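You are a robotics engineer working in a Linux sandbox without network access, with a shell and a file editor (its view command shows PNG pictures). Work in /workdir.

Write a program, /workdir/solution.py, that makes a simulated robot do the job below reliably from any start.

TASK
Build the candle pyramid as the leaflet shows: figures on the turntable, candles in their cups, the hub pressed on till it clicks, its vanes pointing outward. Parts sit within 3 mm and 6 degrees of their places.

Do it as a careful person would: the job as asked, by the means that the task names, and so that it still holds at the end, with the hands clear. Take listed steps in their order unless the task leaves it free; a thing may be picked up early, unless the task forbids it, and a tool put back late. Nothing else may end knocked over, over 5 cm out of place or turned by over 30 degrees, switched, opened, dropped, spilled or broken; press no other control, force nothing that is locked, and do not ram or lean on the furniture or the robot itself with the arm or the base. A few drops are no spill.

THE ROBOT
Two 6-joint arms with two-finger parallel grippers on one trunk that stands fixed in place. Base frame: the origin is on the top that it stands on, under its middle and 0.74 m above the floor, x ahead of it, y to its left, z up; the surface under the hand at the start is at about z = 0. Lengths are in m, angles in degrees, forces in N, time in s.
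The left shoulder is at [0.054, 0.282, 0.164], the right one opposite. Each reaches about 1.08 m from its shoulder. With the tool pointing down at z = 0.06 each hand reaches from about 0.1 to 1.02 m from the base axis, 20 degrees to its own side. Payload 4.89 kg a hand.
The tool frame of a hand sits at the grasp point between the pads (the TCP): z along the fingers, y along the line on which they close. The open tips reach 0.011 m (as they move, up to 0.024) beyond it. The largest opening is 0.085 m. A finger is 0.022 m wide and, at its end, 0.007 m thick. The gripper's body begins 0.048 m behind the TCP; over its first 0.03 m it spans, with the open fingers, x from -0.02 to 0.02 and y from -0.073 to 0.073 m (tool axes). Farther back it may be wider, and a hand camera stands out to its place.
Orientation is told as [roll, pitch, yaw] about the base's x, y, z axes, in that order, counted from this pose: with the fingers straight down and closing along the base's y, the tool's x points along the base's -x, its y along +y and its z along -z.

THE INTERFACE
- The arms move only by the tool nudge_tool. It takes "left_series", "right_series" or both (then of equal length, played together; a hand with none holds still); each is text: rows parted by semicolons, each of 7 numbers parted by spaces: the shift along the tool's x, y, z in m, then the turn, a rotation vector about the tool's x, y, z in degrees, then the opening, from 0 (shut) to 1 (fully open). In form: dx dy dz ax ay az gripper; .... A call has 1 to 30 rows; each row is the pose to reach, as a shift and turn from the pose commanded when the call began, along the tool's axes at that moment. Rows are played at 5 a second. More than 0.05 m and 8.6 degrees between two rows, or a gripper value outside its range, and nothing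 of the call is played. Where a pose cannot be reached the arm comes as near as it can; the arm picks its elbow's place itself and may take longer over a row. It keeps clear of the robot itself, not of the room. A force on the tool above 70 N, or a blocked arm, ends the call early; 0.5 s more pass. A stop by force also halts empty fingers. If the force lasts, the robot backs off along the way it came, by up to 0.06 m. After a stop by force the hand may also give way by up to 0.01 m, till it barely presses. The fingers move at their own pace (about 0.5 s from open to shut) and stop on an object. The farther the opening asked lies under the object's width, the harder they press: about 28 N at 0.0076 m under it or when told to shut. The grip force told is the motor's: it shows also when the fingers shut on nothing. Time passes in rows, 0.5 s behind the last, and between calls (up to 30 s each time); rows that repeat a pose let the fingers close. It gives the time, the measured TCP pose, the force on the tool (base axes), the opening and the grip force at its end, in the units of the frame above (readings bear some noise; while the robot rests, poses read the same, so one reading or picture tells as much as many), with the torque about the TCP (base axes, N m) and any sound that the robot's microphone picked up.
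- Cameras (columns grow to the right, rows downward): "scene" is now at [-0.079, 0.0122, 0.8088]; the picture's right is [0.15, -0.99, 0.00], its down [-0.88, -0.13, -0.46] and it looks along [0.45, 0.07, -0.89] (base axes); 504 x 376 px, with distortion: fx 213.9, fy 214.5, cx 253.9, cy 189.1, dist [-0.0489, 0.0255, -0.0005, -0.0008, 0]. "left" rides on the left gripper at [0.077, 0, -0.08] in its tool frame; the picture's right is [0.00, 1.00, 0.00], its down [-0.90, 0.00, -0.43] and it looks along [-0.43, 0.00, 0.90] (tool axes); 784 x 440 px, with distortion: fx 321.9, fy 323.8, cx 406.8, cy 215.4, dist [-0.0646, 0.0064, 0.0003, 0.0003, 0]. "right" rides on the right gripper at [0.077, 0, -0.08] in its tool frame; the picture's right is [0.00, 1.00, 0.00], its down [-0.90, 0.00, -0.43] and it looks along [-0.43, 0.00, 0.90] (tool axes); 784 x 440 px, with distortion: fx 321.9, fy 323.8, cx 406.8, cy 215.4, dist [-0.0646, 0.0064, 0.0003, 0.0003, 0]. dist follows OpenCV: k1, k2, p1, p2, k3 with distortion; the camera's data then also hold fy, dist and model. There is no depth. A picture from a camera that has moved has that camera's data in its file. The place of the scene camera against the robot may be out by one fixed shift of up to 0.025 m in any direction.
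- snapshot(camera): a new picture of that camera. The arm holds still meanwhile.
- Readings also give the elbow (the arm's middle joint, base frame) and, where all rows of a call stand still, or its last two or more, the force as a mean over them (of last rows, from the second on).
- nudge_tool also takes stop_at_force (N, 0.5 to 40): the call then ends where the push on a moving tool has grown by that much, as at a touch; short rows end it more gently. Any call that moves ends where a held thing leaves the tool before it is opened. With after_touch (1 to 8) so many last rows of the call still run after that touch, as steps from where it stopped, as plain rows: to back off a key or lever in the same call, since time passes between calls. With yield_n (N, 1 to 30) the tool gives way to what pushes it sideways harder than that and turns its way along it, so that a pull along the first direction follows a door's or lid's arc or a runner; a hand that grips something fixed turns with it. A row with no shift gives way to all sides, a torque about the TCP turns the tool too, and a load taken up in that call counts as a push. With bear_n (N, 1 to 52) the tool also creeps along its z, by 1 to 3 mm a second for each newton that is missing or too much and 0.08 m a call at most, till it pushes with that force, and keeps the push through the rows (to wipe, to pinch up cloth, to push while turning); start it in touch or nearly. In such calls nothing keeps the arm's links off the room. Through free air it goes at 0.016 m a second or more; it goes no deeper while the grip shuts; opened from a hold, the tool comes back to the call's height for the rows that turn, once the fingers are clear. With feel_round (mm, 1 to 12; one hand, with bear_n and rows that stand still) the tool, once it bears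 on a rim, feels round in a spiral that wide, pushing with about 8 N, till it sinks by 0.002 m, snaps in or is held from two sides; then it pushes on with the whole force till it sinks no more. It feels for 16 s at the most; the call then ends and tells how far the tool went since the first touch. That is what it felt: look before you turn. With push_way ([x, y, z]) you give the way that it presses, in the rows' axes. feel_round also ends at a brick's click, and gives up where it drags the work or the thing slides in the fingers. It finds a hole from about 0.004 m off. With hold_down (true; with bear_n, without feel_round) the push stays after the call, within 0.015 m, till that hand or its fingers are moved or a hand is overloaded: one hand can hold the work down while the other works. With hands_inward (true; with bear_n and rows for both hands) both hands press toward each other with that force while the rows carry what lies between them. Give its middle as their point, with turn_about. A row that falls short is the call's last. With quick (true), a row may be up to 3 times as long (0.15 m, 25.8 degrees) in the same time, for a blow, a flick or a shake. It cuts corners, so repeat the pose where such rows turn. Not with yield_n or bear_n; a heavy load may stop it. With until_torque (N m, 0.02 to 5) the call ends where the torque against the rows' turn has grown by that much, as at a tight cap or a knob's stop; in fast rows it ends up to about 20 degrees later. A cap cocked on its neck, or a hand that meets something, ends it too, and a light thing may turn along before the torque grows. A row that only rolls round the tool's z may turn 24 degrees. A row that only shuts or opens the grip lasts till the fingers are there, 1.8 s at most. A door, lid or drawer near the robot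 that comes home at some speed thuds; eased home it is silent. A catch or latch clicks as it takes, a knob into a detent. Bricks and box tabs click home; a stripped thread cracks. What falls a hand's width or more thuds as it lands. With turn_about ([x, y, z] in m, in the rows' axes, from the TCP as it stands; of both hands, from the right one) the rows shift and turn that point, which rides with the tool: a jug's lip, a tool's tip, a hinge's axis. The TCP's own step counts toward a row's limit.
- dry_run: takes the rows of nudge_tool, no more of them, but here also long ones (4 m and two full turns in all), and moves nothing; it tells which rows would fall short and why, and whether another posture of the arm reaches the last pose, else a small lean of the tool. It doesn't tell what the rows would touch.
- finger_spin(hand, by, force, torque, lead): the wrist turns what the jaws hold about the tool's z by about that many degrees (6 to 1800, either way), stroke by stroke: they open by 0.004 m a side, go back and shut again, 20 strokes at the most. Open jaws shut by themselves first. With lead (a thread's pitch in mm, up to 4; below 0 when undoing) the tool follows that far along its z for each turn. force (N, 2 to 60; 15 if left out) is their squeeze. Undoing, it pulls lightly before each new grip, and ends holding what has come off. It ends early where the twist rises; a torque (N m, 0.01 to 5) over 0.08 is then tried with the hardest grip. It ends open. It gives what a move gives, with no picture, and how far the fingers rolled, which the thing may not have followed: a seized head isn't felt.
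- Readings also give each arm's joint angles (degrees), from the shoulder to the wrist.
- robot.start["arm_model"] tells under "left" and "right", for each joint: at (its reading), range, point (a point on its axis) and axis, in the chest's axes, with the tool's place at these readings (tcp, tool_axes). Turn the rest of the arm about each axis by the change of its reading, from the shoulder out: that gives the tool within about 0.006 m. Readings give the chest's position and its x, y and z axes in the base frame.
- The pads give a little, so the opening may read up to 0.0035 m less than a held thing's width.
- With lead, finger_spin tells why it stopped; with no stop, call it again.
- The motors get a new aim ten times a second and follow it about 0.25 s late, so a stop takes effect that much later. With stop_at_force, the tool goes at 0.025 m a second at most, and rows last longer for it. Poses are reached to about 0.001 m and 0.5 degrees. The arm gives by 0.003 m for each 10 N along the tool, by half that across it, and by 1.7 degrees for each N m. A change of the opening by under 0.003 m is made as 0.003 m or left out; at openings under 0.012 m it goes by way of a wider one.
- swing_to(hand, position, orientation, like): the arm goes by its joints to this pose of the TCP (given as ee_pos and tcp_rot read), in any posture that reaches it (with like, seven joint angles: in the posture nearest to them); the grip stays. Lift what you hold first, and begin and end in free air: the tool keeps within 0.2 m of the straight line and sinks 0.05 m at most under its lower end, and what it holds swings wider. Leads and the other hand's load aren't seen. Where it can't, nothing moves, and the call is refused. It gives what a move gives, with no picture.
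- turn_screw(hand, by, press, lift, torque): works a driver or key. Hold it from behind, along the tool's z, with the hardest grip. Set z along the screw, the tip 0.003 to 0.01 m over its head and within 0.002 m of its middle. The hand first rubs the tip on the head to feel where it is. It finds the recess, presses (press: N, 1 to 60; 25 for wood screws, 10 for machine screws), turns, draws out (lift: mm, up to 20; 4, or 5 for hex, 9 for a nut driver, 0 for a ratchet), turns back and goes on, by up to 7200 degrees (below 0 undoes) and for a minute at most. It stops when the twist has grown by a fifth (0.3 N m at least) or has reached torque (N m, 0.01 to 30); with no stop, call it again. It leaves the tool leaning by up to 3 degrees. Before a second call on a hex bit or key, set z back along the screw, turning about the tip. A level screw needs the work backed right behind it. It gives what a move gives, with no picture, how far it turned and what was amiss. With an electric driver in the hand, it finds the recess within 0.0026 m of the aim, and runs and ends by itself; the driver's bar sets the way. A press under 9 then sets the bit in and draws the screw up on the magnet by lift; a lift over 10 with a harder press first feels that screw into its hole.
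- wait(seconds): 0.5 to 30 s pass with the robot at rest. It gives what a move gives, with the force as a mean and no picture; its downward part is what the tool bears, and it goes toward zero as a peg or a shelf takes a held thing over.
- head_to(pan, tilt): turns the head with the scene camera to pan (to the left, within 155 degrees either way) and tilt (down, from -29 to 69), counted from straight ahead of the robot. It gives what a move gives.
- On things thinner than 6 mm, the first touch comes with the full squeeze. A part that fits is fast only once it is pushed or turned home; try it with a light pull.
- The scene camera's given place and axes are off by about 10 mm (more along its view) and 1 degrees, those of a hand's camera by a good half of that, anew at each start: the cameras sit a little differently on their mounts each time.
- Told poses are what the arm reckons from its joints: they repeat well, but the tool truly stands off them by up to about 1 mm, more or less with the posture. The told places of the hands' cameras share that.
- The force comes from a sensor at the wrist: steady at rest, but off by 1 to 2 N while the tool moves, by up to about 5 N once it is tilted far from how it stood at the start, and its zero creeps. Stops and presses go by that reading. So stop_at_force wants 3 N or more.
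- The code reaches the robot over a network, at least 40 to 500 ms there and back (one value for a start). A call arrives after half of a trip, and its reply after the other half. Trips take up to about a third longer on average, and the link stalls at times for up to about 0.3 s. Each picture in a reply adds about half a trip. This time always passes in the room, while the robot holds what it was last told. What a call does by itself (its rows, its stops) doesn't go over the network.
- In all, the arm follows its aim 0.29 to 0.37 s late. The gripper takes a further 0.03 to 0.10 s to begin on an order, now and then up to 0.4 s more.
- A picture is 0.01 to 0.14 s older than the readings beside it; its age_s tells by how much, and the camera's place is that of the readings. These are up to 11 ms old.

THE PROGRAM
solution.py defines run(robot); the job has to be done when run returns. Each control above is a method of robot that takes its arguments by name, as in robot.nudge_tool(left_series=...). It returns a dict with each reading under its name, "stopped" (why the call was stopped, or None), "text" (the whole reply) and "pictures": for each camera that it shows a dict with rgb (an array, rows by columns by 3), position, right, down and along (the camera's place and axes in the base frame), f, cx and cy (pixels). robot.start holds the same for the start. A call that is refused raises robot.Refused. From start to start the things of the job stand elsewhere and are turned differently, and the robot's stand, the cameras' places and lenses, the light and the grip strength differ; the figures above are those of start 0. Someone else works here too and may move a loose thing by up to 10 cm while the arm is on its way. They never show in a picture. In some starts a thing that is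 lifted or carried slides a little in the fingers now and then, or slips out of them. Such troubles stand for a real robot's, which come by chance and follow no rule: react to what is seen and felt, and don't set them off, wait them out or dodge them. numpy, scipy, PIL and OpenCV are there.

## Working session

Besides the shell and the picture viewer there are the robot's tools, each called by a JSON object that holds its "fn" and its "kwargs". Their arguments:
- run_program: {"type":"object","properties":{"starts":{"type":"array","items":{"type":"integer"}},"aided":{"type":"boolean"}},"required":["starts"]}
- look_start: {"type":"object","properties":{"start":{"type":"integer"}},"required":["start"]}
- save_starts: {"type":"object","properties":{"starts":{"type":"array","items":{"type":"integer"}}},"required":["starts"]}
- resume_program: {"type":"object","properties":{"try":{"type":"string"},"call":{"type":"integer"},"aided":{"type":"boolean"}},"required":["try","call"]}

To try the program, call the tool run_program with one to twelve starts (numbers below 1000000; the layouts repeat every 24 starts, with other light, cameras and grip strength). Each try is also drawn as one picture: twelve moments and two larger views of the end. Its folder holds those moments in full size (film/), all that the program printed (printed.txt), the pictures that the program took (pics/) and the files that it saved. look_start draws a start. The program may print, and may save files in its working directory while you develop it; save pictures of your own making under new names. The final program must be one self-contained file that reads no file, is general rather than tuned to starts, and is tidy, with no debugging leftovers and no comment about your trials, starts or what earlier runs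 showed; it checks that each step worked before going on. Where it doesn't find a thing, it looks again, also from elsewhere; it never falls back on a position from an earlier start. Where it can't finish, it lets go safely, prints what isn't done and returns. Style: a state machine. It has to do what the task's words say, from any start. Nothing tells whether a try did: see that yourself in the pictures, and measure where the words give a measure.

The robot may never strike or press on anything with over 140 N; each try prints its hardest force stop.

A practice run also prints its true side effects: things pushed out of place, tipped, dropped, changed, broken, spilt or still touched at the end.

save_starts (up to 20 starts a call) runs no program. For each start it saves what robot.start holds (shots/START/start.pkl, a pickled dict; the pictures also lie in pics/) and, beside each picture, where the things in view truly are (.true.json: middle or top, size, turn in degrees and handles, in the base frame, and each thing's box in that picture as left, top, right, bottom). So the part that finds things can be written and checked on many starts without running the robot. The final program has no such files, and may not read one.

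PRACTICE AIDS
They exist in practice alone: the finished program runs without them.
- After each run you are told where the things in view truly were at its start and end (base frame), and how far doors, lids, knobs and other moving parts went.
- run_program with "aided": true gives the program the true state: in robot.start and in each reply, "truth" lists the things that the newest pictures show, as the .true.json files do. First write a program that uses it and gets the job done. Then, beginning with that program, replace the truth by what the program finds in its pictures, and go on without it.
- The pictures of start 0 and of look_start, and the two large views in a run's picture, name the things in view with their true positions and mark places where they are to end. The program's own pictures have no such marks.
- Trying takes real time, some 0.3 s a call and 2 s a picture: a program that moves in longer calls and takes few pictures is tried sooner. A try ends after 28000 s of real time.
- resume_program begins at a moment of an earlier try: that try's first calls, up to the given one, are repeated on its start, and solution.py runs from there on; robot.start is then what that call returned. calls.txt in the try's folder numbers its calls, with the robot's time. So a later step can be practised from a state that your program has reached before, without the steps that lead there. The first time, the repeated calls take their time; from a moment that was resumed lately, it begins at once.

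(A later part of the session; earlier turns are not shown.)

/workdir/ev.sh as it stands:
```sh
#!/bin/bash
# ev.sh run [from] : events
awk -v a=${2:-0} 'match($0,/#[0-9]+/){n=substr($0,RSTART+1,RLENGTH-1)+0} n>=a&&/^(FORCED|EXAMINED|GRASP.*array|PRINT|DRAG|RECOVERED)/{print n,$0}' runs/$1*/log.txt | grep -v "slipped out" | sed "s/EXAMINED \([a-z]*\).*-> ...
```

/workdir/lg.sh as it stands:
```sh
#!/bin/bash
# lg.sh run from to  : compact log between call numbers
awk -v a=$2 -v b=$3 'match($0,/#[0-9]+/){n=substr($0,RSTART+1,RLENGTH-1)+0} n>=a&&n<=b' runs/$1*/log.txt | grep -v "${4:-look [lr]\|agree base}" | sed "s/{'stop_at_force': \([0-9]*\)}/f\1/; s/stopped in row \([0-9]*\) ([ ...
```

{"fn": "run_program", "kwargs": {"starts": [113,114,115,116,117,118,119,120], "aided": true}}

```text
start 113: the program ran to its end; ended at 1166 s after 541 calls; force stops 0; side effects: none; picture: runs/034_start113/film.png
truly, at the start (base frame, m): pyramid base middle [0.379, -0.029, 0.017], turned -89.0 degrees; turntable middle [0.103, 0.188, 0.093], turned -130.0 degrees; turned fir middle [0.323, 0.283, 0.028], turned 163.0 degrees; snowman middle [0.345, 0.34, 0.023], turned 35.0 degrees; turned post middle [0.434, 0.338, 0.093], turned -85.0 degrees; turned post middle [0.439, 0.292, 0.093], turned -85.0 degrees; small candle middle [0.443, 0.247, 0.044], turned -85.0 degrees; small candle middle [0.447, 0.201, 0.044], turned -85.0 degrees; small candle middle [0.451, 0.155, 0.044], turned -85.0 degrees; small candle middle [0.455, 0.109, 0.044], turned -85.0 degrees; crossbar middle [0.435, -0.494, 0.006], turned 88.0 degrees; fan vane middle [0.135, -0.146, 0.018], turned 29.0 degrees; fan vane middle [0.166, -0.2, 0.018], turned 29.0 degrees;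 fan vane middle [0.196, -0.254, 0.018], turned 29.0 degrees; fan vane middle [0.449, -0.208, 0.018], turned 32.0 degrees; fan vane middle [0.483, -0.261, 0.018], turned 32.0 degrees
truly, at the end (base frame, m): pyramid base middle [0.379, -0.029, 0.017], turned -89.0 degrees; turntable middle [0.103, 0.188, 0.093], turned -130.0 degrees; turned fir middle [0.323, 0.283, 0.028], turned 163.0 degrees; turned post middle [0.434, 0.338, 0.093], turned -85.0 degrees; turned post middle [0.439, 0.292, 0.093], turned -85.0 degrees; small candle middle [0.443, 0.247, 0.044], turned -85.0 degrees; small candle middle [0.447, 0.201, 0.044], turned -85.0 degrees; small candle middle [0.451, 0.155, 0.044], turned -85.0 degrees; small candle middle [0.455, 0.109, 0.044], turned -85.0 degrees; crossbar middle [0.435, -0.494, 0.006], turned 88.0 degrees; fan vane middle [0.135, -0.146, 0.018], turned 29.0 degrees; fan vane middle [0.273, -0.179, 0.009], turned 127.0 degrees; fan vane middle [0.196, -0.254, 0.018], turned 29.0 degrees; fan vane middle [0.449, -0.208, 0.018], turned 32.0 degrees; fan vane middle [0.483, -0.261, 0.018], turned 32.0 degrees; fan vane middle [0.516, -0.313, 0.018], turned 33.0 degrees
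recovered vane 0
The vane has slipped out.
SWEEP: the vane had to be pushed into the open
GRIP: the fingers shut to 14.8 mm
recovered vane 4
The vane has slipped out.
SWEEP: the vane had to be pushed into the open
GRIP: the fingers shut to 15.2 mm
GRIP: the fingers shut to 14.8 mm
done 0 calls 541 real 1342 cpu 365

start 114: the program ran to its end; ended at 1275 s after 522 calls; force stops 0; side effects: cp vane1 is still touched; picture: runs/034_start114/film.png
truly, at the start (base frame, m): pyramid base middle [0.253, -0.05, 0.017], turned 93.0 degrees; turntable middle [0.264, 0.235, 0.1], turned -21.0 degrees; turned fir middle [0.159, 0.269, 0.028], turned -158.0 degrees; snowman middle [0.195, 0.375, 0.023], turned -57.0 degrees; turned post middle [0.464, 0.338, 0.093], turned -102.0 degrees; turned post middle [0.455, 0.293, 0.093], turned -102.0 degrees; small candle middle [0.446, 0.248, 0.044], turned -102.0 degrees; small candle middle [0.436, 0.203, 0.044], turned -102.0 degrees; small candle middle [0.427, 0.158, 0.044], turned -102.0 degrees; small candle middle [0.418, 0.113, 0.044], turned -102.0 degrees; crossbar middle [0.347, -0.479, 0.006], turned -115.0 degrees; fan vane middle [0.286, -0.201, 0.018], turned 0.0 degrees; fan vane middle [0.286, -0.263, 0.018], turned 0.0 degrees; fan vane middle [0.287, -0.325, 0.018], turned 1.0 degrees; fan vane middle [0.542, -0.186, 0.018], turned 0.0 degrees; fan vane middle [0.543, -0.248, 0.018], turned 0.0 degrees
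truly, at the end (base frame, m): pyramid base middle [0.253, -0.05, 0.017], turned 93.0 degrees; turntable middle [0.264, 0.235, 0.1], turned -21.0 degrees; turned fir middle [0.159, 0.269, 0.028], turned -158.0 degrees; snowman middle [0.195, 0.375, 0.023], turned -57.0 degrees; turned post middle [0.464, 0.338, 0.093], turned -102.0 degrees; turned post middle [0.455, 0.293, 0.093], turned -102.0 degrees; small candle middle [0.446, 0.248, 0.044], turned -102.0 degrees; small candle middle [0.436, 0.203, 0.044], turned -102.0 degrees; small candle middle [0.427, 0.158, 0.044], turned -102.0 degrees; small candle middle [0.418, 0.113, 0.044], turned -102.0 degrees; crossbar middle [0.347, -0.479, 0.006], turned -115.0 degrees; fan vane middle [0.573, -0.424, 0.01], turned 42.0 degrees; fan vane middle [0.286, -0.263, 0.018], turned 0.0 degrees; fan vane middle [0.287, -0.325, 0.018], turned 1.0 degrees; fan vane middle [0.542, -0.186, 0.018], turned 0.0 degrees; fan vane middle [0.543, -0.248, 0.018], turned 0.0 degrees
recovered vane 0
The vane has slipped out.
SWEEP: the vane had to be pushed into the open
recovered vane 1
The vane has slipped out.
SWEEP: the vane had to be pushed into the open
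GRIP: the fingers shut to 15.0 mm
GRIP: the fingers shut to 15.0 mm
GRIP: the fingers shut to 15.3 mm
GRIP: the fingers shut to 15.0 mm
GRIP: the fingers shut to 15.3 mm
GRIP: the fingers shut to 15.0 mm
done 0 calls 522 real 1527 cpu 457

start 115: the program ran to its end; ended at 945 s after 460 calls; force stops 0; side effects: cp vane1 is still touched; picture: runs/034_start115/film.png
truly, at the start (base frame, m): pyramid base middle [0.226, -0.012, 0.017], turned 2.0 degrees; turntable middle [0.197, 0.288, 0.1], turned 167.0 degrees; turned fir middle [0.176, 0.4, 0.028], turned 179.0 degrees; snowman middle [0.415, 0.419, 0.023], turned 55.0 degrees; turned post middle [0.439, 0.319, 0.093], turned -102.0 degrees; turned post middle [0.429, 0.274, 0.093], turned -102.0 degrees; small candle middle [0.42, 0.229, 0.044], turned -102.0 degrees; small candle middle [0.411, 0.184, 0.044], turned -102.0 degrees; small candle middle [0.401, 0.139, 0.044], turned -102.0 degrees; small candle middle [0.392, 0.094, 0.044], turned -102.0 degrees; crossbar middle [0.487, -0.372, 0.006], turned 174.0 degrees; fan vane middle [0.301, -0.202, 0.018], turned -4.0 degrees; fan vane middle [0.297, -0.264, 0.018], turned -4.0 degrees; fan vane middle [0.293, -0.326, 0.018], turned -4.0 degrees; fan vane middle [0.481, -0.143, 0.018], turned -9.0 degrees; fan vane middle [0.472, -0.205, 0.018], turned -9.0 degrees
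truly, at the end (base frame, m): pyramid base middle [0.226, -0.012, 0.017], turned 2.0 degrees; turntable middle [0.197, 0.288, 0.1], turned 167.0 degrees; snowman middle [0.415, 0.419, 0.023], turned 55.0 degrees; turned post middle [0.439, 0.319, 0.093], turned -102.0 degrees; turned post middle [0.429, 0.274, 0.093], turned -102.0 degrees; small candle middle [0.42, 0.229, 0.044], turned -102.0 degrees; small candle middle [0.411, 0.184, 0.044], turned -102.0 degrees; small candle middle [0.401, 0.139, 0.044], turned -102.0 degrees; small candle middle [0.392, 0.094, 0.044], turned -102.0 degrees; crossbar middle [0.487, -0.372, 0.006], turned 174.0 degrees; fan vane middle [0.395, -0.046, 0.037], turned -129.0 degrees; fan vane middle [0.297, -0.264, 0.018], turned -4.0 degrees; fan vane middle [0.293, -0.326, 0.018], turned -4.0 degrees; fan vane middle [0.481, -0.143, 0.018], turned -9.0 degrees; fan vane middle [0.472, -0.205, 0.018], turned -9.0 degrees; fan vane middle [0.463, -0.266, 0.018], turned -8.0 degrees
recovered vane 0
The vane has slipped out.
SWEEP: the vane had to be pushed into the open
SWEEP: the vane had to be pushed into the open
SWEEP: the vane had to be pushed into the open
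SWEEP: the vane had to be pushed into the open
SWEEP: the vane had to be pushed into the open
recovered vane 6
The vane has slipped out.
SWEEP: the vane had to be pushed into the open
recovered vane 1
done 0 calls 460 real 829 cpu 112

start 116: the program ran to its end; ended at 996 s after 422 calls; force stops 0; side effects: cp vane2 is still touched; picture: runs/034_start116/film.png
truly, at the start (base frame, m): pyramid base middle [0.204, -0.082, 0.017], turned -91.0 degrees; turntable middle [0.085, 0.175, 0.1], turned -18.0 degrees; snowman middle [0.179, 0.108, 0.023], turned 88.0 degrees; turned post middle [0.463, 0.267, 0.093], turned -101.0 degrees; turned post middle [0.454, 0.222, 0.093], turned -101.0 degrees; small candle middle [0.446, 0.177, 0.044], turned -101.0 degrees; small candle middle [0.437, 0.132, 0.044], turned -101.0 degrees; small candle middle [0.428, 0.086, 0.044], turned -101.0 degrees; small candle middle [0.42, 0.041, 0.044], turned -101.0 degrees; crossbar middle [0.315, -0.546, 0.006], turned -3.0 degrees; fan vane middle [0.252, -0.235, 0.018], turned -12.0 degrees; fan vane middle [0.239, -0.296, 0.018], turned -12.0 degrees; fan vane middle [0.227, -0.357, 0.018], turned -12.0 degrees; fan vane middle [0.438, -0.235, 0.018], turned 12.0 degrees; fan vane middle [0.451, -0.296, 0.018], turned 12.0 degrees; fan vane middle [0.464, -0.357, 0.018], turned 12.0 degrees
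truly, at the end (base frame, m): pyramid base middle [0.203, -0.081, 0.017], turned -90.0 degrees; turntable middle [0.085, 0.175, 0.1], turned -18.0 degrees; turned fir middle [0.209, 0.419, 0.028], turned 38.0 degrees; snowman middle [0.179, 0.108, 0.023], turned 88.0 degrees; turned post middle [0.463, 0.267, 0.093], turned -101.0 degrees; turned post middle [0.454, 0.222, 0.093], turned -101.0 degrees; small candle middle [0.446, 0.177, 0.044], turned -101.0 degrees; small candle middle [0.437, 0.132, 0.044], turned -101.0 degrees; small candle middle [0.428, 0.086, 0.044], turned -101.0 degrees; small candle middle [0.42, 0.041, 0.044], turned -101.0 degrees; crossbar middle [0.315, -0.546, 0.006], turned -3.0 degrees; fan vane middle [0.252, -0.235, 0.018], turned -12.0 degrees; fan vane middle [0.29, -0.197, 0.038], turned -33.0 degrees; fan vane middle [0.227, -0.357, 0.018], turned -12.0 degrees; fan vane middle [0.438, -0.235, 0.018], turned 12.0 degrees; fan vane middle [0.451, -0.296, 0.018], turned 12.0 degrees
recovered vane 0
The vane has slipped out.
GRIP: the fingers shut to 0.0 mm
SWEEP: the vane had to be pushed into the open
GRIP: the fingers shut to 15.3 mm
recovered vane 5
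The vane has slipped out.
SWEEP: the vane had to be pushed into the open
recovered vane 1
done 0 calls 422 real 1118 cpu 252

start 117: the program ran to its end; ended at 586 s after 251 calls; force stops 0; side effects: none; picture: runs/034_start117/film.png
truly, at the start (base frame, m): pyramid base middle [0.266, -0.006, 0.017], turned -104.0 degrees; turntable middle [0.045, 0.162, 0.1], turned -162.0 degrees; turned fir middle [0.244, 0.315, 0.028], turned -180.0 degrees; snowman middle [0.115, 0.047, 0.023], turned -3.0 degrees; turned post middle [0.362, 0.402, 0.093], turned -81.0 degrees; turned post middle [0.369, 0.356, 0.093], turned -81.0 degrees; small candle middle [0.376, 0.311, 0.044], turned -81.0 degrees; small candle middle [0.383, 0.265, 0.044], turned -81.0 degrees; small candle middle [0.39, 0.22, 0.044], turned -81.0 degrees; small candle middle [0.397, 0.174, 0.044], turned -81.0 degrees; crossbar middle [0.481, -0.426, 0.006], turned 19.0 degrees; fan vane middle [0.204, -0.174, 0.018], turned -1.0 degrees; fan vane middle [0.203, -0.236, 0.018], turned -1.0 degrees; fan vane middle [0.202, -0.298, 0.018], turned -1.0 degrees; fan vane middle [0.456, -0.175, 0.018], turned -10.0 degrees; fan vane middle [0.446, -0.236, 0.018], turned -10.0 degrees
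truly, at the end (base frame, m): pyramid base middle [0.267, -0.01, 0.017], turned -103.0 degrees; turntable middle [0.045, 0.162, 0.1], turned -162.0 degrees; turned fir middle [0.577, -0.476, 0.011], turned 106.0 degrees; snowman middle [0.115, 0.047, 0.023], turned -3.0 degrees; turned post middle [0.362, 0.402, 0.093], turned -81.0 degrees; turned post middle [0.369, 0.356, 0.093], turned -81.0 degrees; small candle middle [0.376, 0.311, 0.044], turned -81.0 degrees; small candle middle [0.383, 0.265, 0.044], turned -81.0 degrees; small candle middle [0.39, 0.22, 0.044], turned -81.0 degrees; small candle middle [0.397, 0.174, 0.044], turned -81.0 degrees; crossbar middle [0.481, -0.426, 0.006], turned 19.0 degrees; fan vane middle [0.204, -0.174, 0.018], turned -1.0 degrees; fan vane middle [0.203, -0.236, 0.018], turned -1.0 degrees; fan vane middle [0.202, -0.298, 0.018], turned -1.0 degrees; fan vane middle [0.456, -0.175, 0.018], turned -10.0 degrees; fan vane middle [0.446, -0.236, 0.018], turned -10.0 degrees
recovered fir 0
The fir has slipped out.
SWEEP: the fir had to be pushed into the open
recovered fir 1
The fir has slipped out.
SWEEP: the fir had to be pushed into the open
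SET_DOWN: the right arm was held up: stopped in row 28 (right hand): the held thing left the tool; the commanded pose is now the measured one
Not in place: fir.
done 0 calls 251 real 761 cpu 196

start 118: the program ran to its end; ended at 1057 s after 433 calls; force stops 0; side effects: cp candle1 is still touched; picture: runs/034_start118/film.png
truly, at the start (base frame, m): pyramid base middle [0.379, 0.008, 0.017], turned 179.0 degrees; turntable middle [0.141, 0.054, 0.108], turned -70.0 degrees; turned fir middle [0.258, 0.288, 0.028], turned -68.0 degrees; snowman middle [0.25, 0.378, 0.023], turned -140.0 degrees; turned post middle [0.359, 0.372, 0.093], turned -80.0 degrees; turned post middle [0.366, 0.327, 0.093], turned -80.0 degrees; small candle middle [0.374, 0.282, 0.044], turned -80.0 degrees; small candle middle [0.382, 0.236, 0.044], turned -80.0 degrees; small candle middle [0.389, 0.191, 0.044], turned -80.0 degrees; small candle middle [0.397, 0.146, 0.044], turned -80.0 degrees; crossbar middle [0.538, -0.417, 0.006], turned 101.0 degrees; fan vane middle [0.228, -0.132, 0.018], turned 5.0 degrees; fan vane middle [0.233, -0.194, 0.018], turned 5.0 degrees; fan vane middle [0.239, -0.256, 0.018], turned 5.0 degrees; fan vane middle [0.442, -0.205, 0.018], turned -18.0 degrees; fan vane middle [0.422, -0.264, 0.018], turned -18.0 degrees
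truly, at the end (base frame, m): pyramid base middle [0.379, 0.008, 0.017], turned 179.0 degrees; turntable middle [0.141, 0.054, 0.108], turned -70.0 degrees; turned fir middle [0.258, 0.288, 0.028], turned -68.0 degrees; snowman middle [0.25, 0.378, 0.023], turned -140.0 degrees; turned post middle [0.359, 0.372, 0.093], turned -80.0 degrees; turned post middle [0.366, 0.327, 0.093], turned -80.0 degrees; small candle middle [0.271, -0.09, 0.066], turned -137.0 degrees; small candle middle [0.382, 0.236, 0.044], turned -80.0 degrees; small candle middle [0.389, 0.191, 0.044], turned -80.0 degrees; small candle middle [0.397, 0.146, 0.044], turned -80.0 degrees; crossbar middle [0.538, -0.417, 0.006], turned 101.0 degrees; fan vane middle [0.228, -0.132, 0.018], turned 5.0 degrees; fan vane middle [0.233, -0.194, 0.018], turned 5.0 degrees; fan vane middle [0.239, -0.256, 0.018], turned 5.0 degrees; fan vane middle [0.442, -0.205, 0.018], turned -18.0 degrees; fan vane middle [0.422, -0.264, 0.018], turned -18.0 degrees
recovered candle 0
The candle has slipped out.
recovered candle 0
The candle has slipped out.
SWEEP: the candle had to be pushed into the open
SWEEP: the candle had to be pushed into the open
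SWEEP: the candle had to be pushed into the open
recovered candle 3
The candle has slipped out.
solution.py:1682: UserWarning: Gimbal lock detected. Setting third angle to zero since it is not possible to uniquely determine all angles.
  self.state = getattr(self, self.state.name.lower())()
recovered candle 1
The candle has slipped out.
recovered candle 0
done 0 calls 433 real 1111 cpu 234

start 119: the program ran to its end; ended at 1086 s after 522 calls; force stops 0; side effects: none; picture: runs/034_start119/film.png
truly, at the start (base frame, m): pyramid base middle [0.275, 0.085, 0.017], turned -88.0 degrees; turntable middle [0.033, 0.151, 0.1], turned 162.0 degrees; turned fir middle [0.199, 0.358, 0.028], turned 157.0 degrees; snowman middle [0.253, 0.454, 0.023], turned 52.0 degrees; turned post middle [0.334, 0.455, 0.093], turned -83.0 degrees; turned post middle [0.34, 0.41, 0.093], turned -83.0 degrees; small candle middle [0.346, 0.364, 0.044], turned -83.0 degrees; small candle middle [0.351, 0.318, 0.044], turned -83.0 degrees; small candle middle [0.357, 0.273, 0.044], turned -83.0 degrees; small candle middle [0.363, 0.227, 0.044], turned -83.0 degrees; crossbar middle [0.356, -0.339, 0.006], turned -158.0 degrees; fan vane middle [0.244, -0.057, 0.018], turned 1.0 degrees; fan vane middle [0.245, -0.119, 0.018], turned 1.0 degrees; fan vane middle [0.246, -0.181, 0.018], turned 1.0 degrees; fan vane middle [0.396, -0.109, 0.018], turned 36.0 degrees; fan vane middle [0.433, -0.159, 0.018], turned 36.0 degrees
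truly, at the end (base frame, m): pyramid base middle [0.275, 0.085, 0.017], turned -88.0 degrees; turntable middle [0.033, 0.151, 0.1], turned 162.0 degrees; turned fir middle [0.199, 0.358, 0.028], turned 157.0 degrees; snowman middle [0.178, 0.157, 0.011], turned 125.0 degrees; turned post middle [0.334, 0.455, 0.093], turned -83.0 degrees; turned post middle [0.34, 0.41, 0.093], turned -83.0 degrees; small candle middle [0.346, 0.364, 0.044], turned -83.0 degrees; small candle middle [0.351, 0.318, 0.044], turned -83.0 degrees; small candle middle [0.357, 0.273, 0.044], turned -83.0 degrees; small candle middle [0.363, 0.227, 0.044], turned -83.0 degrees; crossbar middle [0.356, -0.339, 0.006], turned -158.0 degrees; fan vane middle [0.244, -0.057, 0.018], turned 1.0 degrees; fan vane middle [0.245, -0.119, 0.018], turned 1.0 degrees; fan vane middle [0.246, -0.181, 0.018], turned 1.0 degrees; fan vane middle [0.396, -0.109, 0.018], turned 36.0 degrees; fan vane middle [0.433, -0.159, 0.018], turned 36.0 degrees
recovered snowman 0
The snowman has slipped out.
STUDY: the snowman's face is not seen
STUDY: the snowman's face is not seen
STUDY: the snowman's face is not seen
STUDY: the snowman's face is not seen
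STUDY: the snowman's face is not seen
STUDY: the snowman's face is not seen
STUDY: the snowman's face is not seen
STUDY: the snowman's face is not seen
done 0 calls 522 real 920 cpu 114

start 120: the program ran to its end; ended at 1079 s after 501 calls; force stops 0; side effects: cp post1 is still touched; picture: runs/034_start120/film.png
truly, at the start (base frame, m): pyramid base middle [0.281, 0.045, 0.017], turned 9.0 degrees; turntable middle [0.26, 0.225, 0.108], turned -90.0 degrees; snowman middle [0.237, 0.323, 0.023], turned -175.0 degrees; turned post middle [0.391, 0.431, 0.093], turned -74.0 degrees; turned post middle [0.403, 0.387, 0.093], turned -74.0 degrees; small candle middle [0.415, 0.343, 0.044], turned -74.0 degrees; small candle middle [0.428, 0.298, 0.044], turned -74.0 degrees; small candle middle [0.44, 0.254, 0.044], turned -74.0 degrees; small candle middle [0.452, 0.21, 0.044], turned -74.0 degrees; crossbar middle [0.353, -0.367, 0.006], turned -53.0 degrees; fan vane middle [0.256, -0.165, 0.018], turned -28.0 degrees; fan vane middle [0.228, -0.22, 0.018], turned -28.0 degrees; fan vane middle [0.199, -0.275, 0.018], turned -28.0 degrees; fan vane middle [0.542, -0.095, 0.018], turned -22.0 degrees; fan vane middle [0.519, -0.153, 0.018], turned -22.0 degrees; fan vane middle [0.496, -0.21, 0.018], turned -21.0 degrees
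truly, at the end (base frame, m): pyramid base middle [0.281, 0.045, 0.017], turned 10.0 degrees; turntable middle [0.26, 0.225, 0.108], turned -90.0 degrees; snowman middle [0.237, 0.323, 0.023], turned -175.0 degrees; turned post middle [0.458, 0.044, 0.039], turned 41.0 degrees; turned post middle [0.403, 0.387, 0.093], turned -74.0 degrees; small candle middle [0.415, 0.343, 0.044], turned -74.0 degrees; small candle middle [0.428, 0.298, 0.044], turned -74.0 degrees; small candle middle [0.452, 0.21, 0.044], turned -74.0 degrees; crossbar middle [0.353, -0.367, 0.006], turned -53.0 degrees; fan vane middle [0.256, -0.166, 0.018], turned -28.0 degrees; fan vane middle [0.228, -0.22, 0.018], turned -27.0 degrees; fan vane middle [0.199, -0.276, 0.018], turned -27.0 degrees; fan vane middle [0.542, -0.095, 0.018], turned -22.0 degrees; fan vane middle [0.519, -0.153, 0.018], turned -22.0 degrees; fan vane middle [0.497, -0.21, 0.018], turned -22.0 degrees; fan hub middle [0.217, -0.408, 0.012], turned 94.0 degrees
recovered post 0
The post has slipped out.
recovered post 0
The post has slipped out.
recovered post 0
The post has slipped out.
SWEEP: the post had to be pushed into the open
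recovered post 1
The post has slipped out.
recovered post 0
The post has slipped out.
SWEEP: the post had to be pushed into the open
recovered post 1
The post has slipped out.
SWEEP: the post had to be pushed into the open
recovered post 1
done 0 calls 501 real 982 cpu 161
```

```bash
cd /workdir; for s in 113 114 115 116 117 119; do echo == $s; ./ev.sh 034_start$s 60; done
```

```text
== 113
74 RECOVERED after 0
78 FORCED DROP 0.36 0.109 0.164
116 EX vane 262.4 0.1 19.4130, -0, 152.
120 FORCED DRAG
126 PRINT SWEEP: the vane had to be pushed into the open
164 EX vane 228.5 -24.7 18.8129, -1, 133.
171 GRASP right cost 15.0 w 0.008 pick 226.4 -2.4 27.8 yaw 132.1 tilt 178.4 stopover 0.53, -0.42, 129, -1, 0.
176 PRINT GRIP: the fingers shut to 14.8 mm
213 EX vane 228.2 -24.8 18.9129, -0, 132.
220 GRASP right cost 16.5 w 0.008 pick 226.1 -2.6 28.0 yaw 131.8 tilt 178.0 stopover 0.53, -0.42, 129, -0, 0.
260 EX vane 528.9 -439.1 25.6168, -0, 1.
270 GRASP right cost 12.1 w 0.008 pick 531.0 -442.0 26.4 yaw 3.8 tilt 127.1 stopover 0.58, -0.39, -15, 60, -90
310 EX vane 601.1 -343.8 3.0 -33, 8, -114.
325 RECOVERED after 4
329 FORCED DROP 0.354 -0.196 0.102
373 EX vane 327.9 -209.7 19.1129, -0, 117.
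379 FORCED DRAG
384 PRINT SWEEP: the vane had to be pushed into the open
427 EX vane 295.0 -224.8 19.3129, -0, 129.
436 GRASP right cost 15.2 w 0.008 pick 294.1 -202.6 28.2 yaw 128.3 tilt 177.5 stopover 0.53, -0.42, 129, -0, 0
441 PRINT GRIP: the fingers shut to 15.2 mm
484 EX vane 294.2 -225.5 19.1129, -0, 128.
493 GRASP right cost 16.2 w 0.008 pick 293.8 -203.2 28.1 yaw -52.8 tilt 177.8 stopover 0.53, -0.42, 129, -0, 0
498 PRINT GRIP: the fingers shut to 14.8 mm
541 EX vane 293.7 -225.9 19.2129, -0, 128.
== 114
61 RECOVERED after 0
63 FORCED DROP 0.2 -0.213 0.106
101 EX vane 103.0 -230.2 1.9-32, 8, 41.
103 FORCED DRAG
108 PRINT SWEEP: the vane had to be pushed into the open
145 EX vane 90.6 -265.3 1.6-31, 8, 61.
156 RECOVERED after 1
158 FORCED DROP 0.272 0.09 0.146
197 EX vane 267.5 57.0 24.8 168, -0, -179.
204 PRINT SWEEP: the vane had to be pushed into the open
239 EX vane 218.9 58.3 25.1 167, -0, -177.
244 GRASP right cost 12.3 w 0.008 pick 193.0 60.6 32.4 yaw -178.0 tilt 157.6 stopover 0.54, -0.46, 167, -0, 45
277 EX vane 530.1 -452.2 18.6130, -0, 43.
282 GRASP right cost 13.9 w 0.008 pick 552.5 -449.9 27.2 yaw 42.8 tilt 179.2 stopover 0.54, -0.46, 130, -0, 45
287 PRINT GRIP: the fingers shut to 15.0 mm
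324 EX vane 530.1 -452.0 18.1130, -1, 43.
329 GRASP right cost 16.6 w 0.008 pick 556.4 -446.5 28.6 yaw -137.9 tilt 165.8 stopover 0.53, -0.42, 130, -1, 
334 PRINT GRIP: the fingers shut to 15.0 mm
371 EX vane 529.4 -451.1 18.8130, -0, 43.
376 GRASP right cost 15.1 w 0.008 pick 551.7 -448.7 27.4 yaw 42.7 tilt 179.2 stopover 0.54, -0.46, 130, -0, 45
381 PRINT GRIP: the fingers shut to 15.3 mm
418 EX vane 529.3 -450.2 18.4130, -1, 42.
423 GRASP right cost 14.9 w 0.008 pick 551.8 -448.6 27.1 yaw -138.9 tilt 179.2 stopover 0.54, -0.46, 130, -1, 
428 PRINT GRIP: the fingers shut to 15.0 mm
465 EX vane 528.1 -448.7 18.5130, -0, 42.
470 GRASP right cost 16.5 w 0.008 pick 550.6 -447.1 27.2 yaw 41.2 tilt 179.3 stopover 0.54, -0.46, 130, -0, 45
475 PRINT GRIP: the fingers shut to 15.3 mm
512 EX vane 528.6 -448.7 18.6130, -0, 41.
517 GRASP right cost 18.7 w 0.008 pick 555.0 -444.0 28.6 yaw -139.6 tilt 165.7 stopover 0.53, -0.42, 130, -0, 
522 PRINT GRIP: the fingers shut to 15.0 mm
== 115
61 RECOVERED after 0
63 FORCED DROP 0.188 -0.117 0.132
101 EX vane 193.9 -130.7 4.0 -85, -7, -141.
103 FORCED DRAG
108 PRINT SWEEP: the vane had to be pushed into the open
145 EX vane 197.9 -141.6 4.0 -85, -7, -141.
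151 PRINT SWEEP: the vane had to be pushed into the open
188 EX vane 197.6 -141.4 3.8 -85, -7, -142.
194 PRINT SWEEP: the vane had to be pushed into the open
231 EX vane 197.5 -141.5 3.8 -85, -7, -141.
237 PRINT SWEEP: the vane had to be pushed into the open
274 EX vane 196.7 -141.2 4.1 -84, -7, -141.
280 PRINT SWEEP: the vane had to be pushed into the open
317 EX vane 196.3 -140.8 4.3 -85, -7, -141.
322 GRASP right cost 8.5 w 0.012 pick 195.1 -163.5 28.4 yaw -141.0 tilt 172.5 stopover 0.39, -0.42, -34, 25, 1
354 EX vane 392.6 -447.5 2.1-33, 8, 167.
365 RECOVERED after 6
367 FORCED DROP 0.309 -0.098 0.149
405 EX vane 419.1 -16.3 2.3 -33, 8, -136.
407 FORCED DRAG
412 PRINT SWEEP: the vane had to be pushed into the open
449 EX vane 419.3 -1.4 2.1 -33, 8, -132.
460 RECOVERED after 1
== 116
65 RECOVERED after 0
67 FORCED DROP 0.322 -0.137 0.209
105 EX vane 308.0 -101.2 2.8 -60, 1, -134.
110 GRASP right cost 8.0 w 0.008 pick 320.8 -118.1 35.7 yaw 50.0 tilt 162.5 stopover 0.37, -0.13, -34, 25, 45.
115 PRINT GRIP: the fingers shut to 0.0 mm
152 EX vane 304.7 -92.9 4.4 -84, -7, -133.
159 PRINT SWEEP: the vane had to be pushed into the open
196 EX vane 355.3 -129.6 18.8 129, -0, -123.
201 GRASP right cost 14.8 w 0.008 pick 334.1 -137.1 27.6 yaw -123.7 tilt 178.9 stopover 0.39, -0.14, 129, -0, 
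206 PRINT GRIP: the fingers shut to 15.3 mm
243 EX vane 355.6 -129.9 19.1 129, -0, -124.
248 GRASP right cost 16.0 w 0.008 pick 334.6 -137.3 28.1 yaw 55.4 tilt 177.8 stopover 0.39, -0.14, 129, -0, 90
281 EX vane 404.9 -139.2 24.4167, -1, 91.
286 GRASP left cost 12.1 w 0.008 pick 408.9 -135.3 27.3 yaw 91.3 tilt 134.4 stopover 0.39, -0.11, -15, 80, 45.
316 EX vane 319.7 -171.1 1.8-32, 8, 22.
327 RECOVERED after 5
329 FORCED DROP 0.246 -0.184 0.205
367 EX vane 250.3 -184.0 1.9-32, 8, -36.
369 FORCED DRAG
374 PRINT SWEEP: the vane had to be pushed into the open
411 EX vane 242.6 -175.4 1.9-31, 8, -37.
422 RECOVERED after 1
== 117
61 RECOVERED after 0
63 FORCED DROP 0.355 -0.1 0.136
101 EX fir 340.6 -110.3 17.2178, 78, 13.
103 FORCED DRAG
108 PRINT SWEEP: the fir had to be pushed into the open
144 EX fir 340.1 -141.3 17.0173, 78, 15.
155 RECOVERED after 1
157 FORCED DROP 0.169 0.106 0.2 
193 EX fir 198.4 95.7 16.9 178, 78, -178.
195 FORCED DRAG
200 PRINT SWEEP: the fir had to be pushed into the open
235 EX fir 184.8 87.4 16.5-167, 78, -169.
240 GRASP right cost 6.7 w 0.0286 pick 193.5 88.0 36.1 yaw 179.5 tilt 161.2 stopover 0.58, -0.26, -180, 78, 90
249 PRINT SET_DOWN: the right arm was held up: stopped in row 28 right hand: the held thing left the tool; the
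249 PRINT Not in place: fir.
== 119
74 RECOVERED after 0
78 FORCED DROP 0.251 0.208 0.142
114 EX snowman 160.4 143.6 13.3131, 80, 165.
137 PRINT STUDY: the snowmans face is not seen
169 EX snowman 160.5 143.5 13.4120, 77, 154.
192 PRINT STUDY: the snowmans face is not seen
224 EX snowman 160.4 143.5 13.4118, 76, 152.
247 PRINT STUDY: the snowmans face is not seen
279 EX snowman 160.4 143.6 13.5131, 80, 165.
302 PRINT STUDY: the snowmans face is not seen
334 EX snowman 160.4 143.6 13.7 169, 83, -157.
357 PRINT STUDY: the snowmans face is not seen
389 EX snowman 160.4 143.6 13.4-128, 79, -93.
412 PRINT STUDY: the snowmans face is not seen
444 EX snowman 160.4 143.4 13.4 169, 84, -156.
467 PRINT STUDY: the snowmans face is not seen
499 EX snowman 160.5 143.5 13.5 164, 84, -162.
522 PRINT STUDY: the snowmans face is not seen
```

```bash
cd /workdir; cat dv.py; grep -n "VANE = " -A12 src/b_shapes.py; grep -n "def find_face" -A32 src/c_vision.py; grep -n "SNOWMAN = " -A6 src/b_shapes.py; grep -n "NOSE" src/*.py
```

```text
import pickle,glob,time,sys
from lib import *
import lib
np.set_printoptions(suppress=True,precision=4,linewidth=200)
def mount0(side):
    x=np.load('/workdir/cal0.npy'); m=x[:6] if side=='left' else x[6:12]
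    return motion(m,np.zeros(3))
def raw(f):
    d=pickle.load(open(f,'rb')); side=list(d['pictures'])[0]; return d,side,d['pictures'][side]
_T={}
def ld(f,mount=None,table=None):
    d,side,p=raw(f)
    if mount is None: mount=mount0(side)
    if table is None:
        if side not in _T: _T[side]=table_tint(raw(sorted(glob.glob(f'/workdir/runs/005_start0/base_{side}*.pkl'))[0])[2]['rgb'])
        table=_T[side]
    s=Shot(p,mount,table,[]); s.rgb=p['rgb']; s.d=d; s.side=side; return s
def save(im,f='/workdir/v/m.png'): cv2.imwrite(f,np.ascontiguousarray(im[...,::-1]))
def hs(l):
    h=max(i.shape[0] for i in l); return np.hstack([np.pad(i,((0,h-i.shape[0]),(0,4),(0,0))) for i in l])
def vs(l):
    h=max(i.shape[1] for i in l); return np.vstack([np.pad(i,((0,4),(0,h-i.shape[1]),(0,0))) for i in l])
def overlay(shot,things,others=(),scale=3,box=None,pad=15,found=True,size=None):
    E=[Edges(shot,t,others,2) for t in things]
    P=[shot.project(apply(e.thing.pose,e.points)) for e in E]
    A=np.concatenate(P+[np.zeros((0,2))])
    if box is None: box=[*np.maximum(A.min(0)-pad,0).astype(int),*np.minimum(A.max(0)+pad,shot.size).astype(int)] if len(A) else [0,0,*shot.size]
    if size: scale=min(size[0]/(box[2]-box[0]),size[1]/(box[3]-box[1]))
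    rgb=getattr(shot,'rgb',None)
    if rgb is None: rgb=shot.image.clip(0,255).astype(np.uint8)
    im=cv2.resize(rgb[box[1]:box[3],box[0]:box[2]],None,fx=scale,fy=scale,interpolation=cv2.INTER_CUBIC)
    f=lambda p:tuple(int(round(v)) for v in (p-box[:2]+0.5)*scale-0.5)
    for e,p in zip(E,P):
        for a,b,w,g in zip(p,e.found,e.weights,e.agreement):
            cv2.circle(im,f(a),1 if scale>2 else 0,(0,255,255) if g>0.5 else (255,0,255),-1)
    return np.ascontiguousarray(im[::-1,::-1])
def pp(T):
    return f"[{T[0,3]*1e3:.1f} {T[1,3]*1e3:.1f} {T[2,3]*1e3:.1f}] yaw {heading(T):.1f} tilt {angle_between(T[:3,2],UP):.1f}"
def ortho(s,o,ax,ay,w,h,res,step=0.01):
    X,Y=np.meshgrid(np.arange(-w,w,res),np.arange(h[1],h[0],-res))
    uv=s.project(np.array(o)+X[...,None]*np.array(ax)+Y[...,None]*np.array(ay))
    im=sample(s.rgb,uv).copy(); ov=im.copy()
    for k in np.arange(-int(w/step),int(w/step)+1):
        u=int(round((k*step+w)/res)); cv2.line(ov,(u,0),(u,9999),(0,255,255),1); cv2.putText(im,str(int(round(k*step*1000))),(u+1,10),0,0.33,(255,255,0))
    for k in np.arange(int(h[0]/step),int(h[1]/step)+1):
        v=int(round((h[1]-k*step)/res)); cv2.line(ov,(0,v),(9999,v),(0,255,255),1); cv2.putText(im,str(int(round(k*step*1000))),(1,v-1),0,0.33,(255,255,0))
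    return cv2.addWeighted(im,0.85,ov,0.15,0)
import harness
def LJ(f): return harness.load(glob.glob(f)[0],vars(lib))
def LS(f):
    d=LJ(f); s=Shot(d['picture'],d['mount'],d['table'],d['hands']); s.rgb=d['picture']['rgb']; s.job=d['job']; s.side=d['side']; s.truth=d['truth']; return s
def byname(job): 
    for t in job.cell.things: print(t.kind.name,pp(t.pose))
def survey_shots(run):
    job=LJ(f'runs/{run}*/job_*CHOOSE.pkl') if 0 else harness.load(sorted(glob.glob(f'runs/{run}/job_*CHOOSE.pkl'))[0],vars(lib))
    n=sorted(glob.glob(f'runs/{run}/job_*CHOOSE.pkl'))[0].split('_')[-2]
    S=[LS(f) for f in sorted(glob.glob(f'runs/{run}/shot_*.pkl')) if f[-8:-4]<=n]
    for s in S: s.pose=s.told@job.cell.arms[s.side=='left'].mount
    return job,S
def pairs(run):
    """(job after, two shots) for every two-view measurement"""
    fs=sorted(glob.glob(f'runs/{run}*/shot_*.pkl')); N=[int(f[-8:-4]) for f in fs]
    for i in range(len(fs)-1):
        if N[i+1]==N[i]+1: yield N[i],fs[i],fs[i+1]
def pair(run,n,fit=True):
    S=[LS(f'runs/{run}*/shot_{k:04d}.pkl') for k in (n,n+1)]; j=S[1].job; c=j.cell
    harness.upgrade(j,vars(lib))
    if fit: c.track(S,[j.part])
    return j,S
def zoom(s,things,others,at,r,size=380):
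    c=s.project(at); r=int(r/length(s.local(at))*322); box=[max(0,int(c[0])-r),max(0,int(c[1])-r),min(784,int(c[0])+r),min(440,int(c[1])+r)]
    return overlay(s,things,others,box=box,size=(size,size))
136:VANE = Kind("vane", 6,
137-            [Solid("pale wood", apply(turn("x", 31.4), BLADE) + [0, 0, 18]),
138-             brick("wood", (-4, 42), (-4, 4), (12, 24)), brick("wood", (-3.3, 3.3), (-3.3, 3.3), (0, 12))],
139-            turns=1, stands=[(-3.5, 16, 0)], lies=[(-38, 17, 0), (-34, 8, 0), (-86, -7, 0), (148, 0, 0)])
140-BLOCK = Kind("block", 1, [brick("wood", (-40, 40), (-40, 40), (0, 26))], turns=4, convincing=0.5)
141-LONG_RACK = Kind("long rack", 6, [brick("wood", (-23.5, 23.5), (-28, 28), (0, 24))], turns=2)
142-VANE_RACK = Kind("vane rack", 6, [brick("wood", (-31.5, 31.5), (-30, 30), (0, 20.5))], turns=2)
143-LEAFLET = Kind("leaflet", 1, [Solid("white", [(x, y, z) for x, z in ((0, 0), (4, 0), (150, 262), (147, 264))
144-                                              for y in (-211, 211)])], turns=1, convincing=0.3)
145-PROP = Kind("leaflet's prop", 1, [Solid("white", [(x, y, z) for x, z in ((0, 0), (195, 0), (115, 200))
146-                                                  for y in (-211, 211)])])
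147-MAST = Kind("mast", 1,
148-            [drum("black", 56, 0, 42), brick("black", (-38, 38), (-38, 38), (42, 89)),
366:def find_face(snowman, shots, others, reach=180, margin=1.0):
367-    """Turns the snowman to where an orange spot shows his nose, if that fits better by a margin. Tells if one does."""
368-    poses = snowman.pose @ np.array([turn("z", angle) for angle in spread(reach, 1)])
369-    marks, scores = apply(poses, NOSE).reshape(-1, 3), np.zeros(len(poses))
370-    for shot in shots:
371-        pixels = shot.project(marks)
372-        ring = circle(2.5, 0)[:, :2] * MM * shot.lens[0] / length(shot.local(snowman.middle))
373-        red, blue, _ = tints(sample(shot.image, pixels[:, None] + np.r_[[(0, 0)], ring]).clip(0) / 16).T
374-        orange = np.minimum(red, -blue - 0.25 * red).clip(0)
375-        seen = shot.shows(pixels) & ~hidden(shot.pose[:3, 3], marks, others + shot.hands)
376-        scores += (((orange[0] - np.median(orange[1:], 0)) * seen).reshape(len(poses), -1).mean(1) - 0.2).clip(0)
377-    if scores.max() > max(0.08, margin * scores[reach]):
378-        snowman.pose = poses[scores.argmax()]
379-    return scores.max() > 0.08
380-
381-
382-def settle(thing, shots, others, doubts, reaches=(5, 3, 1.5)):
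383-    """Fits one thing to the pictures, and tells how well it agrees with them."""
384-    Fit([([thing], doubts)]).run([thing], shots, others, reaches)
385-    return agreement(thing, shots, others)
386-
387-
388-def find_slid(thing, tool, shots, others):
389-    """Moves a held thing to where it has slid or swung between the pads, if clearly more edges speak for that."""
390-    others = [other for other in others if other is not thing]
391-    slides = np.array(list(itertools.product(spread(0.012, 0.002), spread(0.02, 0.002), spread(0.8, 0.06))))
392-    steps = np.c_[slides[:, :2] @ tool[:3, [0, 2]].T, np.outer(slides[:, 2] ** 3 + slides[:, 2] / 5, tool[:3, 1])]
393-    poses = motion(steps, tool[:3, 3]) @ thing.pose
394-    scores = sum(Edges(shot, thing, others, 3).contrast(poses) for shot in shots)
395-    best, share = 1.05 * support(thing, shots, others), agreement(thing, shots, others)
396-    for _ in range(4):
397-        trial = Thing(thing.kind, poses[scores.argmax()])
398-        scores[length((slides - slides[scores.argmax()]) / [0.004, 0.004, 0.3]) < 1] = 0
114:SNOWMAN = Kind("snowman", 1,
115-               [lathe("black", [(35.5, 5.9), (45, 6.45)]), drum("black", 9.4, 34, 35.5), drum("red", 8.75, 18.6, 22),
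116-                ball("snow", 12.5, 9.1, 0, 21), ball("snow", 9.05, 27, 22, 34.5)],
117-               turns=1, lies=[(0, 98, 0), (0, 180, 0)], convincing=0.5)
118-NOSE = np.linspace((9.5, 0, 27), (12.5, 0, 27), 4) * MM
119-FIR = Kind("fir", 1,
120-           [lathe("green", [(13, 14.3), (15.1, 14.3), (27, 6.7)]), lathe("green", [(27, 11.4), (29, 11.4), (40, 4.9)]),
src/b_shapes.py:118:NOSE = np.linspace((9.5, 0, 27), (12.5, 0, 27), 4) * MM
src/c_vision.py:369:    marks, scores = apply(poses, NOSE).reshape(-1, 3), np.zeros(len(poses))
```

```bash
cd /workdir; ./lg.sh 034_start115 102 109; ./lg.sh 034_start115 145 152; ./lg.sh 034_start115 188 195; echo; ./lg.sh 034_start117 240 250; ./ev.sh 034_start118 60
```

```text
#103 r 19r  t188.3 [0.4516, -0.3517, 0.5793] F [-0.2, 0.0, -0.3] w 0.0847   
FORCED DRAG
#104 r 5r  t190.7 [0.4517, -0.3517, 0.5791] F [-0.1, -0.1, -0.4] w 0.0   
#106 r 20r  t195.6 [0.1808, -0.1435, 0.1051] F [0.3, -0.2, 0.4] w 0.0   
#107 r 26r f4 t201.5 [0.1809, -0.1432, 0.0352] F [-0.3, -0.5, 0.1] w 0.0   
#108 r 27r f4 t203.8 [0.1762, -0.1556, 0.0351] F [0.1, -0.4, 0.4] w 0.0 FSTOP 9 
PRINT SWEEP: the vane had to be pushed into the open
RECOVER #108 vane real 196 cpu 33
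#109 r 5r  t205.7 [0.1762, -0.1555, 0.0351] F [-0.3, -0.4, 0.4] w 0.0082   
EXAMINED vane [197.9 -141.5 3.5] yaw -140.8 tilt 84.1 -> [('[197.9 -141.6 4.0] yaw -140.9 tilt 84.7', array([ -85.,   -7., -141.]))]
STUDY #145 vane real 257 cpu 39
APPROACH #145 vane real 257 cpu 39
#147 r 19r  t277.9 [0.4518, -0.3485, 0.5799] F [0.0, -0.2, -0.1] w 0.0853   
SWEEP #147 vane real 261 cpu 39
#148 r 5r  t280.4 [0.4519, -0.3485, 0.5797] F [-0.3, 0.0, 0.2] w 0.0   
#150 r 20r  t285.3 [0.1946, -0.1597, 0.105] F [0.2, -0.6, 0.6] w 0.0   
#151 r 26r f4 t291.1 [0.1944, -0.1606, 0.0358] F [0.2, -0.2, 1.4] w 0.0 FSTOP 26 
PRINT SWEEP: the vane had to be pushed into the open
RECOVER #151 vane real 270 cpu 40
#152 r 5r  t293.0 [0.1944, -0.1606, 0.036] F [-0.1, 0.0, 1.3] w 0.0082   
EXAMINED vane [197.9 -141.2 3.5] yaw -141.5 tilt 84.2 -> [('[197.6 -141.4 3.8] yaw -141.5 tilt 84.8', array([ -85.,   -7., -142.]))]
STUDY #188 vane real 330 cpu 46
APPROACH #188 vane real 330 cpu 46
#190 r 19r  t366.4 [0.4529, -0.3493, 0.5793] F [0.2, 0.0, 0.2] w 0.0853   
SWEEP #190 vane real 334 cpu 47
#191 r 5r  t368.8 [0.4529, -0.3493, 0.5792] F [0.2, -0.1, 0.0] w 0.0   
#193 r 20r  t373.8 [0.1932, -0.1588, 0.104] F [0.8, -0.3, 0.3] w 0.0   
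#194 r 26r f4 t379.5 [0.1935, -0.1594, 0.0356] F [0.6, -0.2, 1.4] w 0.0 FSTOP 26 
PRINT SWEEP: the vane had to be pushed into the open
RECOVER #194 vane real 342 cpu 47
#195 r 5r  t381.4 [0.1935, -0.1594, 0.0358] F [0.5, -0.2, 1.2] w 0.0082   

#240 r 24r  t557.1 [0.1705, 0.0918, 0.1026] F [1.3, -0.3, -0.6] w 0.0508   
GRIP #240 fir real 741 cpu 195
GRASP right cost 6.7 w 0.0286 pick [193.5 88.0 36.1] yaw 179.5 tilt 161.2 stopover (array([ 0.58, -0.26]), array([-180.,   78.,   90.]))
agree fir 0.84 [184.9 86.4 16.6] yaw -169.3 tilt 101.4
#242 r 18r f8 t562.1 [0.1925, 0.0877, 0.0362] F [0.9, 0.0, -0.4] w 0.0508   
agree fir 0.85 [184.6 86.8 16.9] yaw -169.1 tilt 101.3
#244 r 3r f8 t564.1 [0.1925, 0.0877, 0.0363] F [1.0, 0.2, -0.1] w 0.0508   
#245 r 5r  t566.3 [0.1924, 0.0876, 0.0363] F [1.1, 0.2, -0.3] w 0.0284   
#246 r 9r f8 t569.0 [0.1925, 0.0876, 0.0663] F [1.3, -0.3, -1.4] w 0.0284   
SET_DOWN #246 fir real 748 cpu 195
#247 r 17r f8 t573.2 [0.1923, 0.0876, 0.1367] F [1.0, 0.0, -1.3] w 0.0284   
#249 r 30r  t580.4 [0.5789, -0.2722, 0.1894] F [-0.1, -0.6, 0.9] w 0.0 stopped in row 28 (right hand): the held thing left the tool; the commanded pose is now the measured one {'heard': 'thud'} 
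PRINT SET_DOWN: the right arm was held up: stopped in row 28 (right hand): the held thing left the tool; the commanded pose is now the measured one
FINISH #249 fir real 757 cpu 196
PRINT Not in place: fir.
61 RECOVERED after 0
64 FORCED DROP 0.255 -0.107 0.122
102 EX candle 254.0 -106.2 -1.2-0, -0, -3.
113 RECOVERED after 0
116 FORCED DROP 0.474 0.144 0.167
153 EX candle 470.4 142.2 6.9-85, 87, 123.
155 FORCED DRAG
160 PRINT SWEEP: the candle had to be pushed into the open
195 EX candle 475.4 127.8 7.2 73, 89, -91.
202 PRINT SWEEP: the candle had to be pushed into the open
237 EX candle 481.8 100.5 6.7-89, 77, 88.
244 PRINT SWEEP: the candle had to be pushed into the open
279 EX candle 491.7 112.8 6.4-90, 81, 87.
291 RECOVERED after 3
294 FORCED DROP 0.551 -0.006 0.15 
332 EX candle 478.8 -4.6 7.893, 80, 14.
337 GRASP left cost 11.2 w 0.0136 pick 484.3 -52.0 31.2 yaw 98.9 tilt 162.5 stopover 0.28, -0.43, -0, 90, 0.
370 EX candle 283.0 -429.6 7.5-91, 82, -91.
381 RECOVERED after 1
383 FORCED DROP 0.273 -0.09 0.103
422 EX candle 271.2 -89.9 -1.2 0, 0, 14.
433 RECOVERED after 0
```

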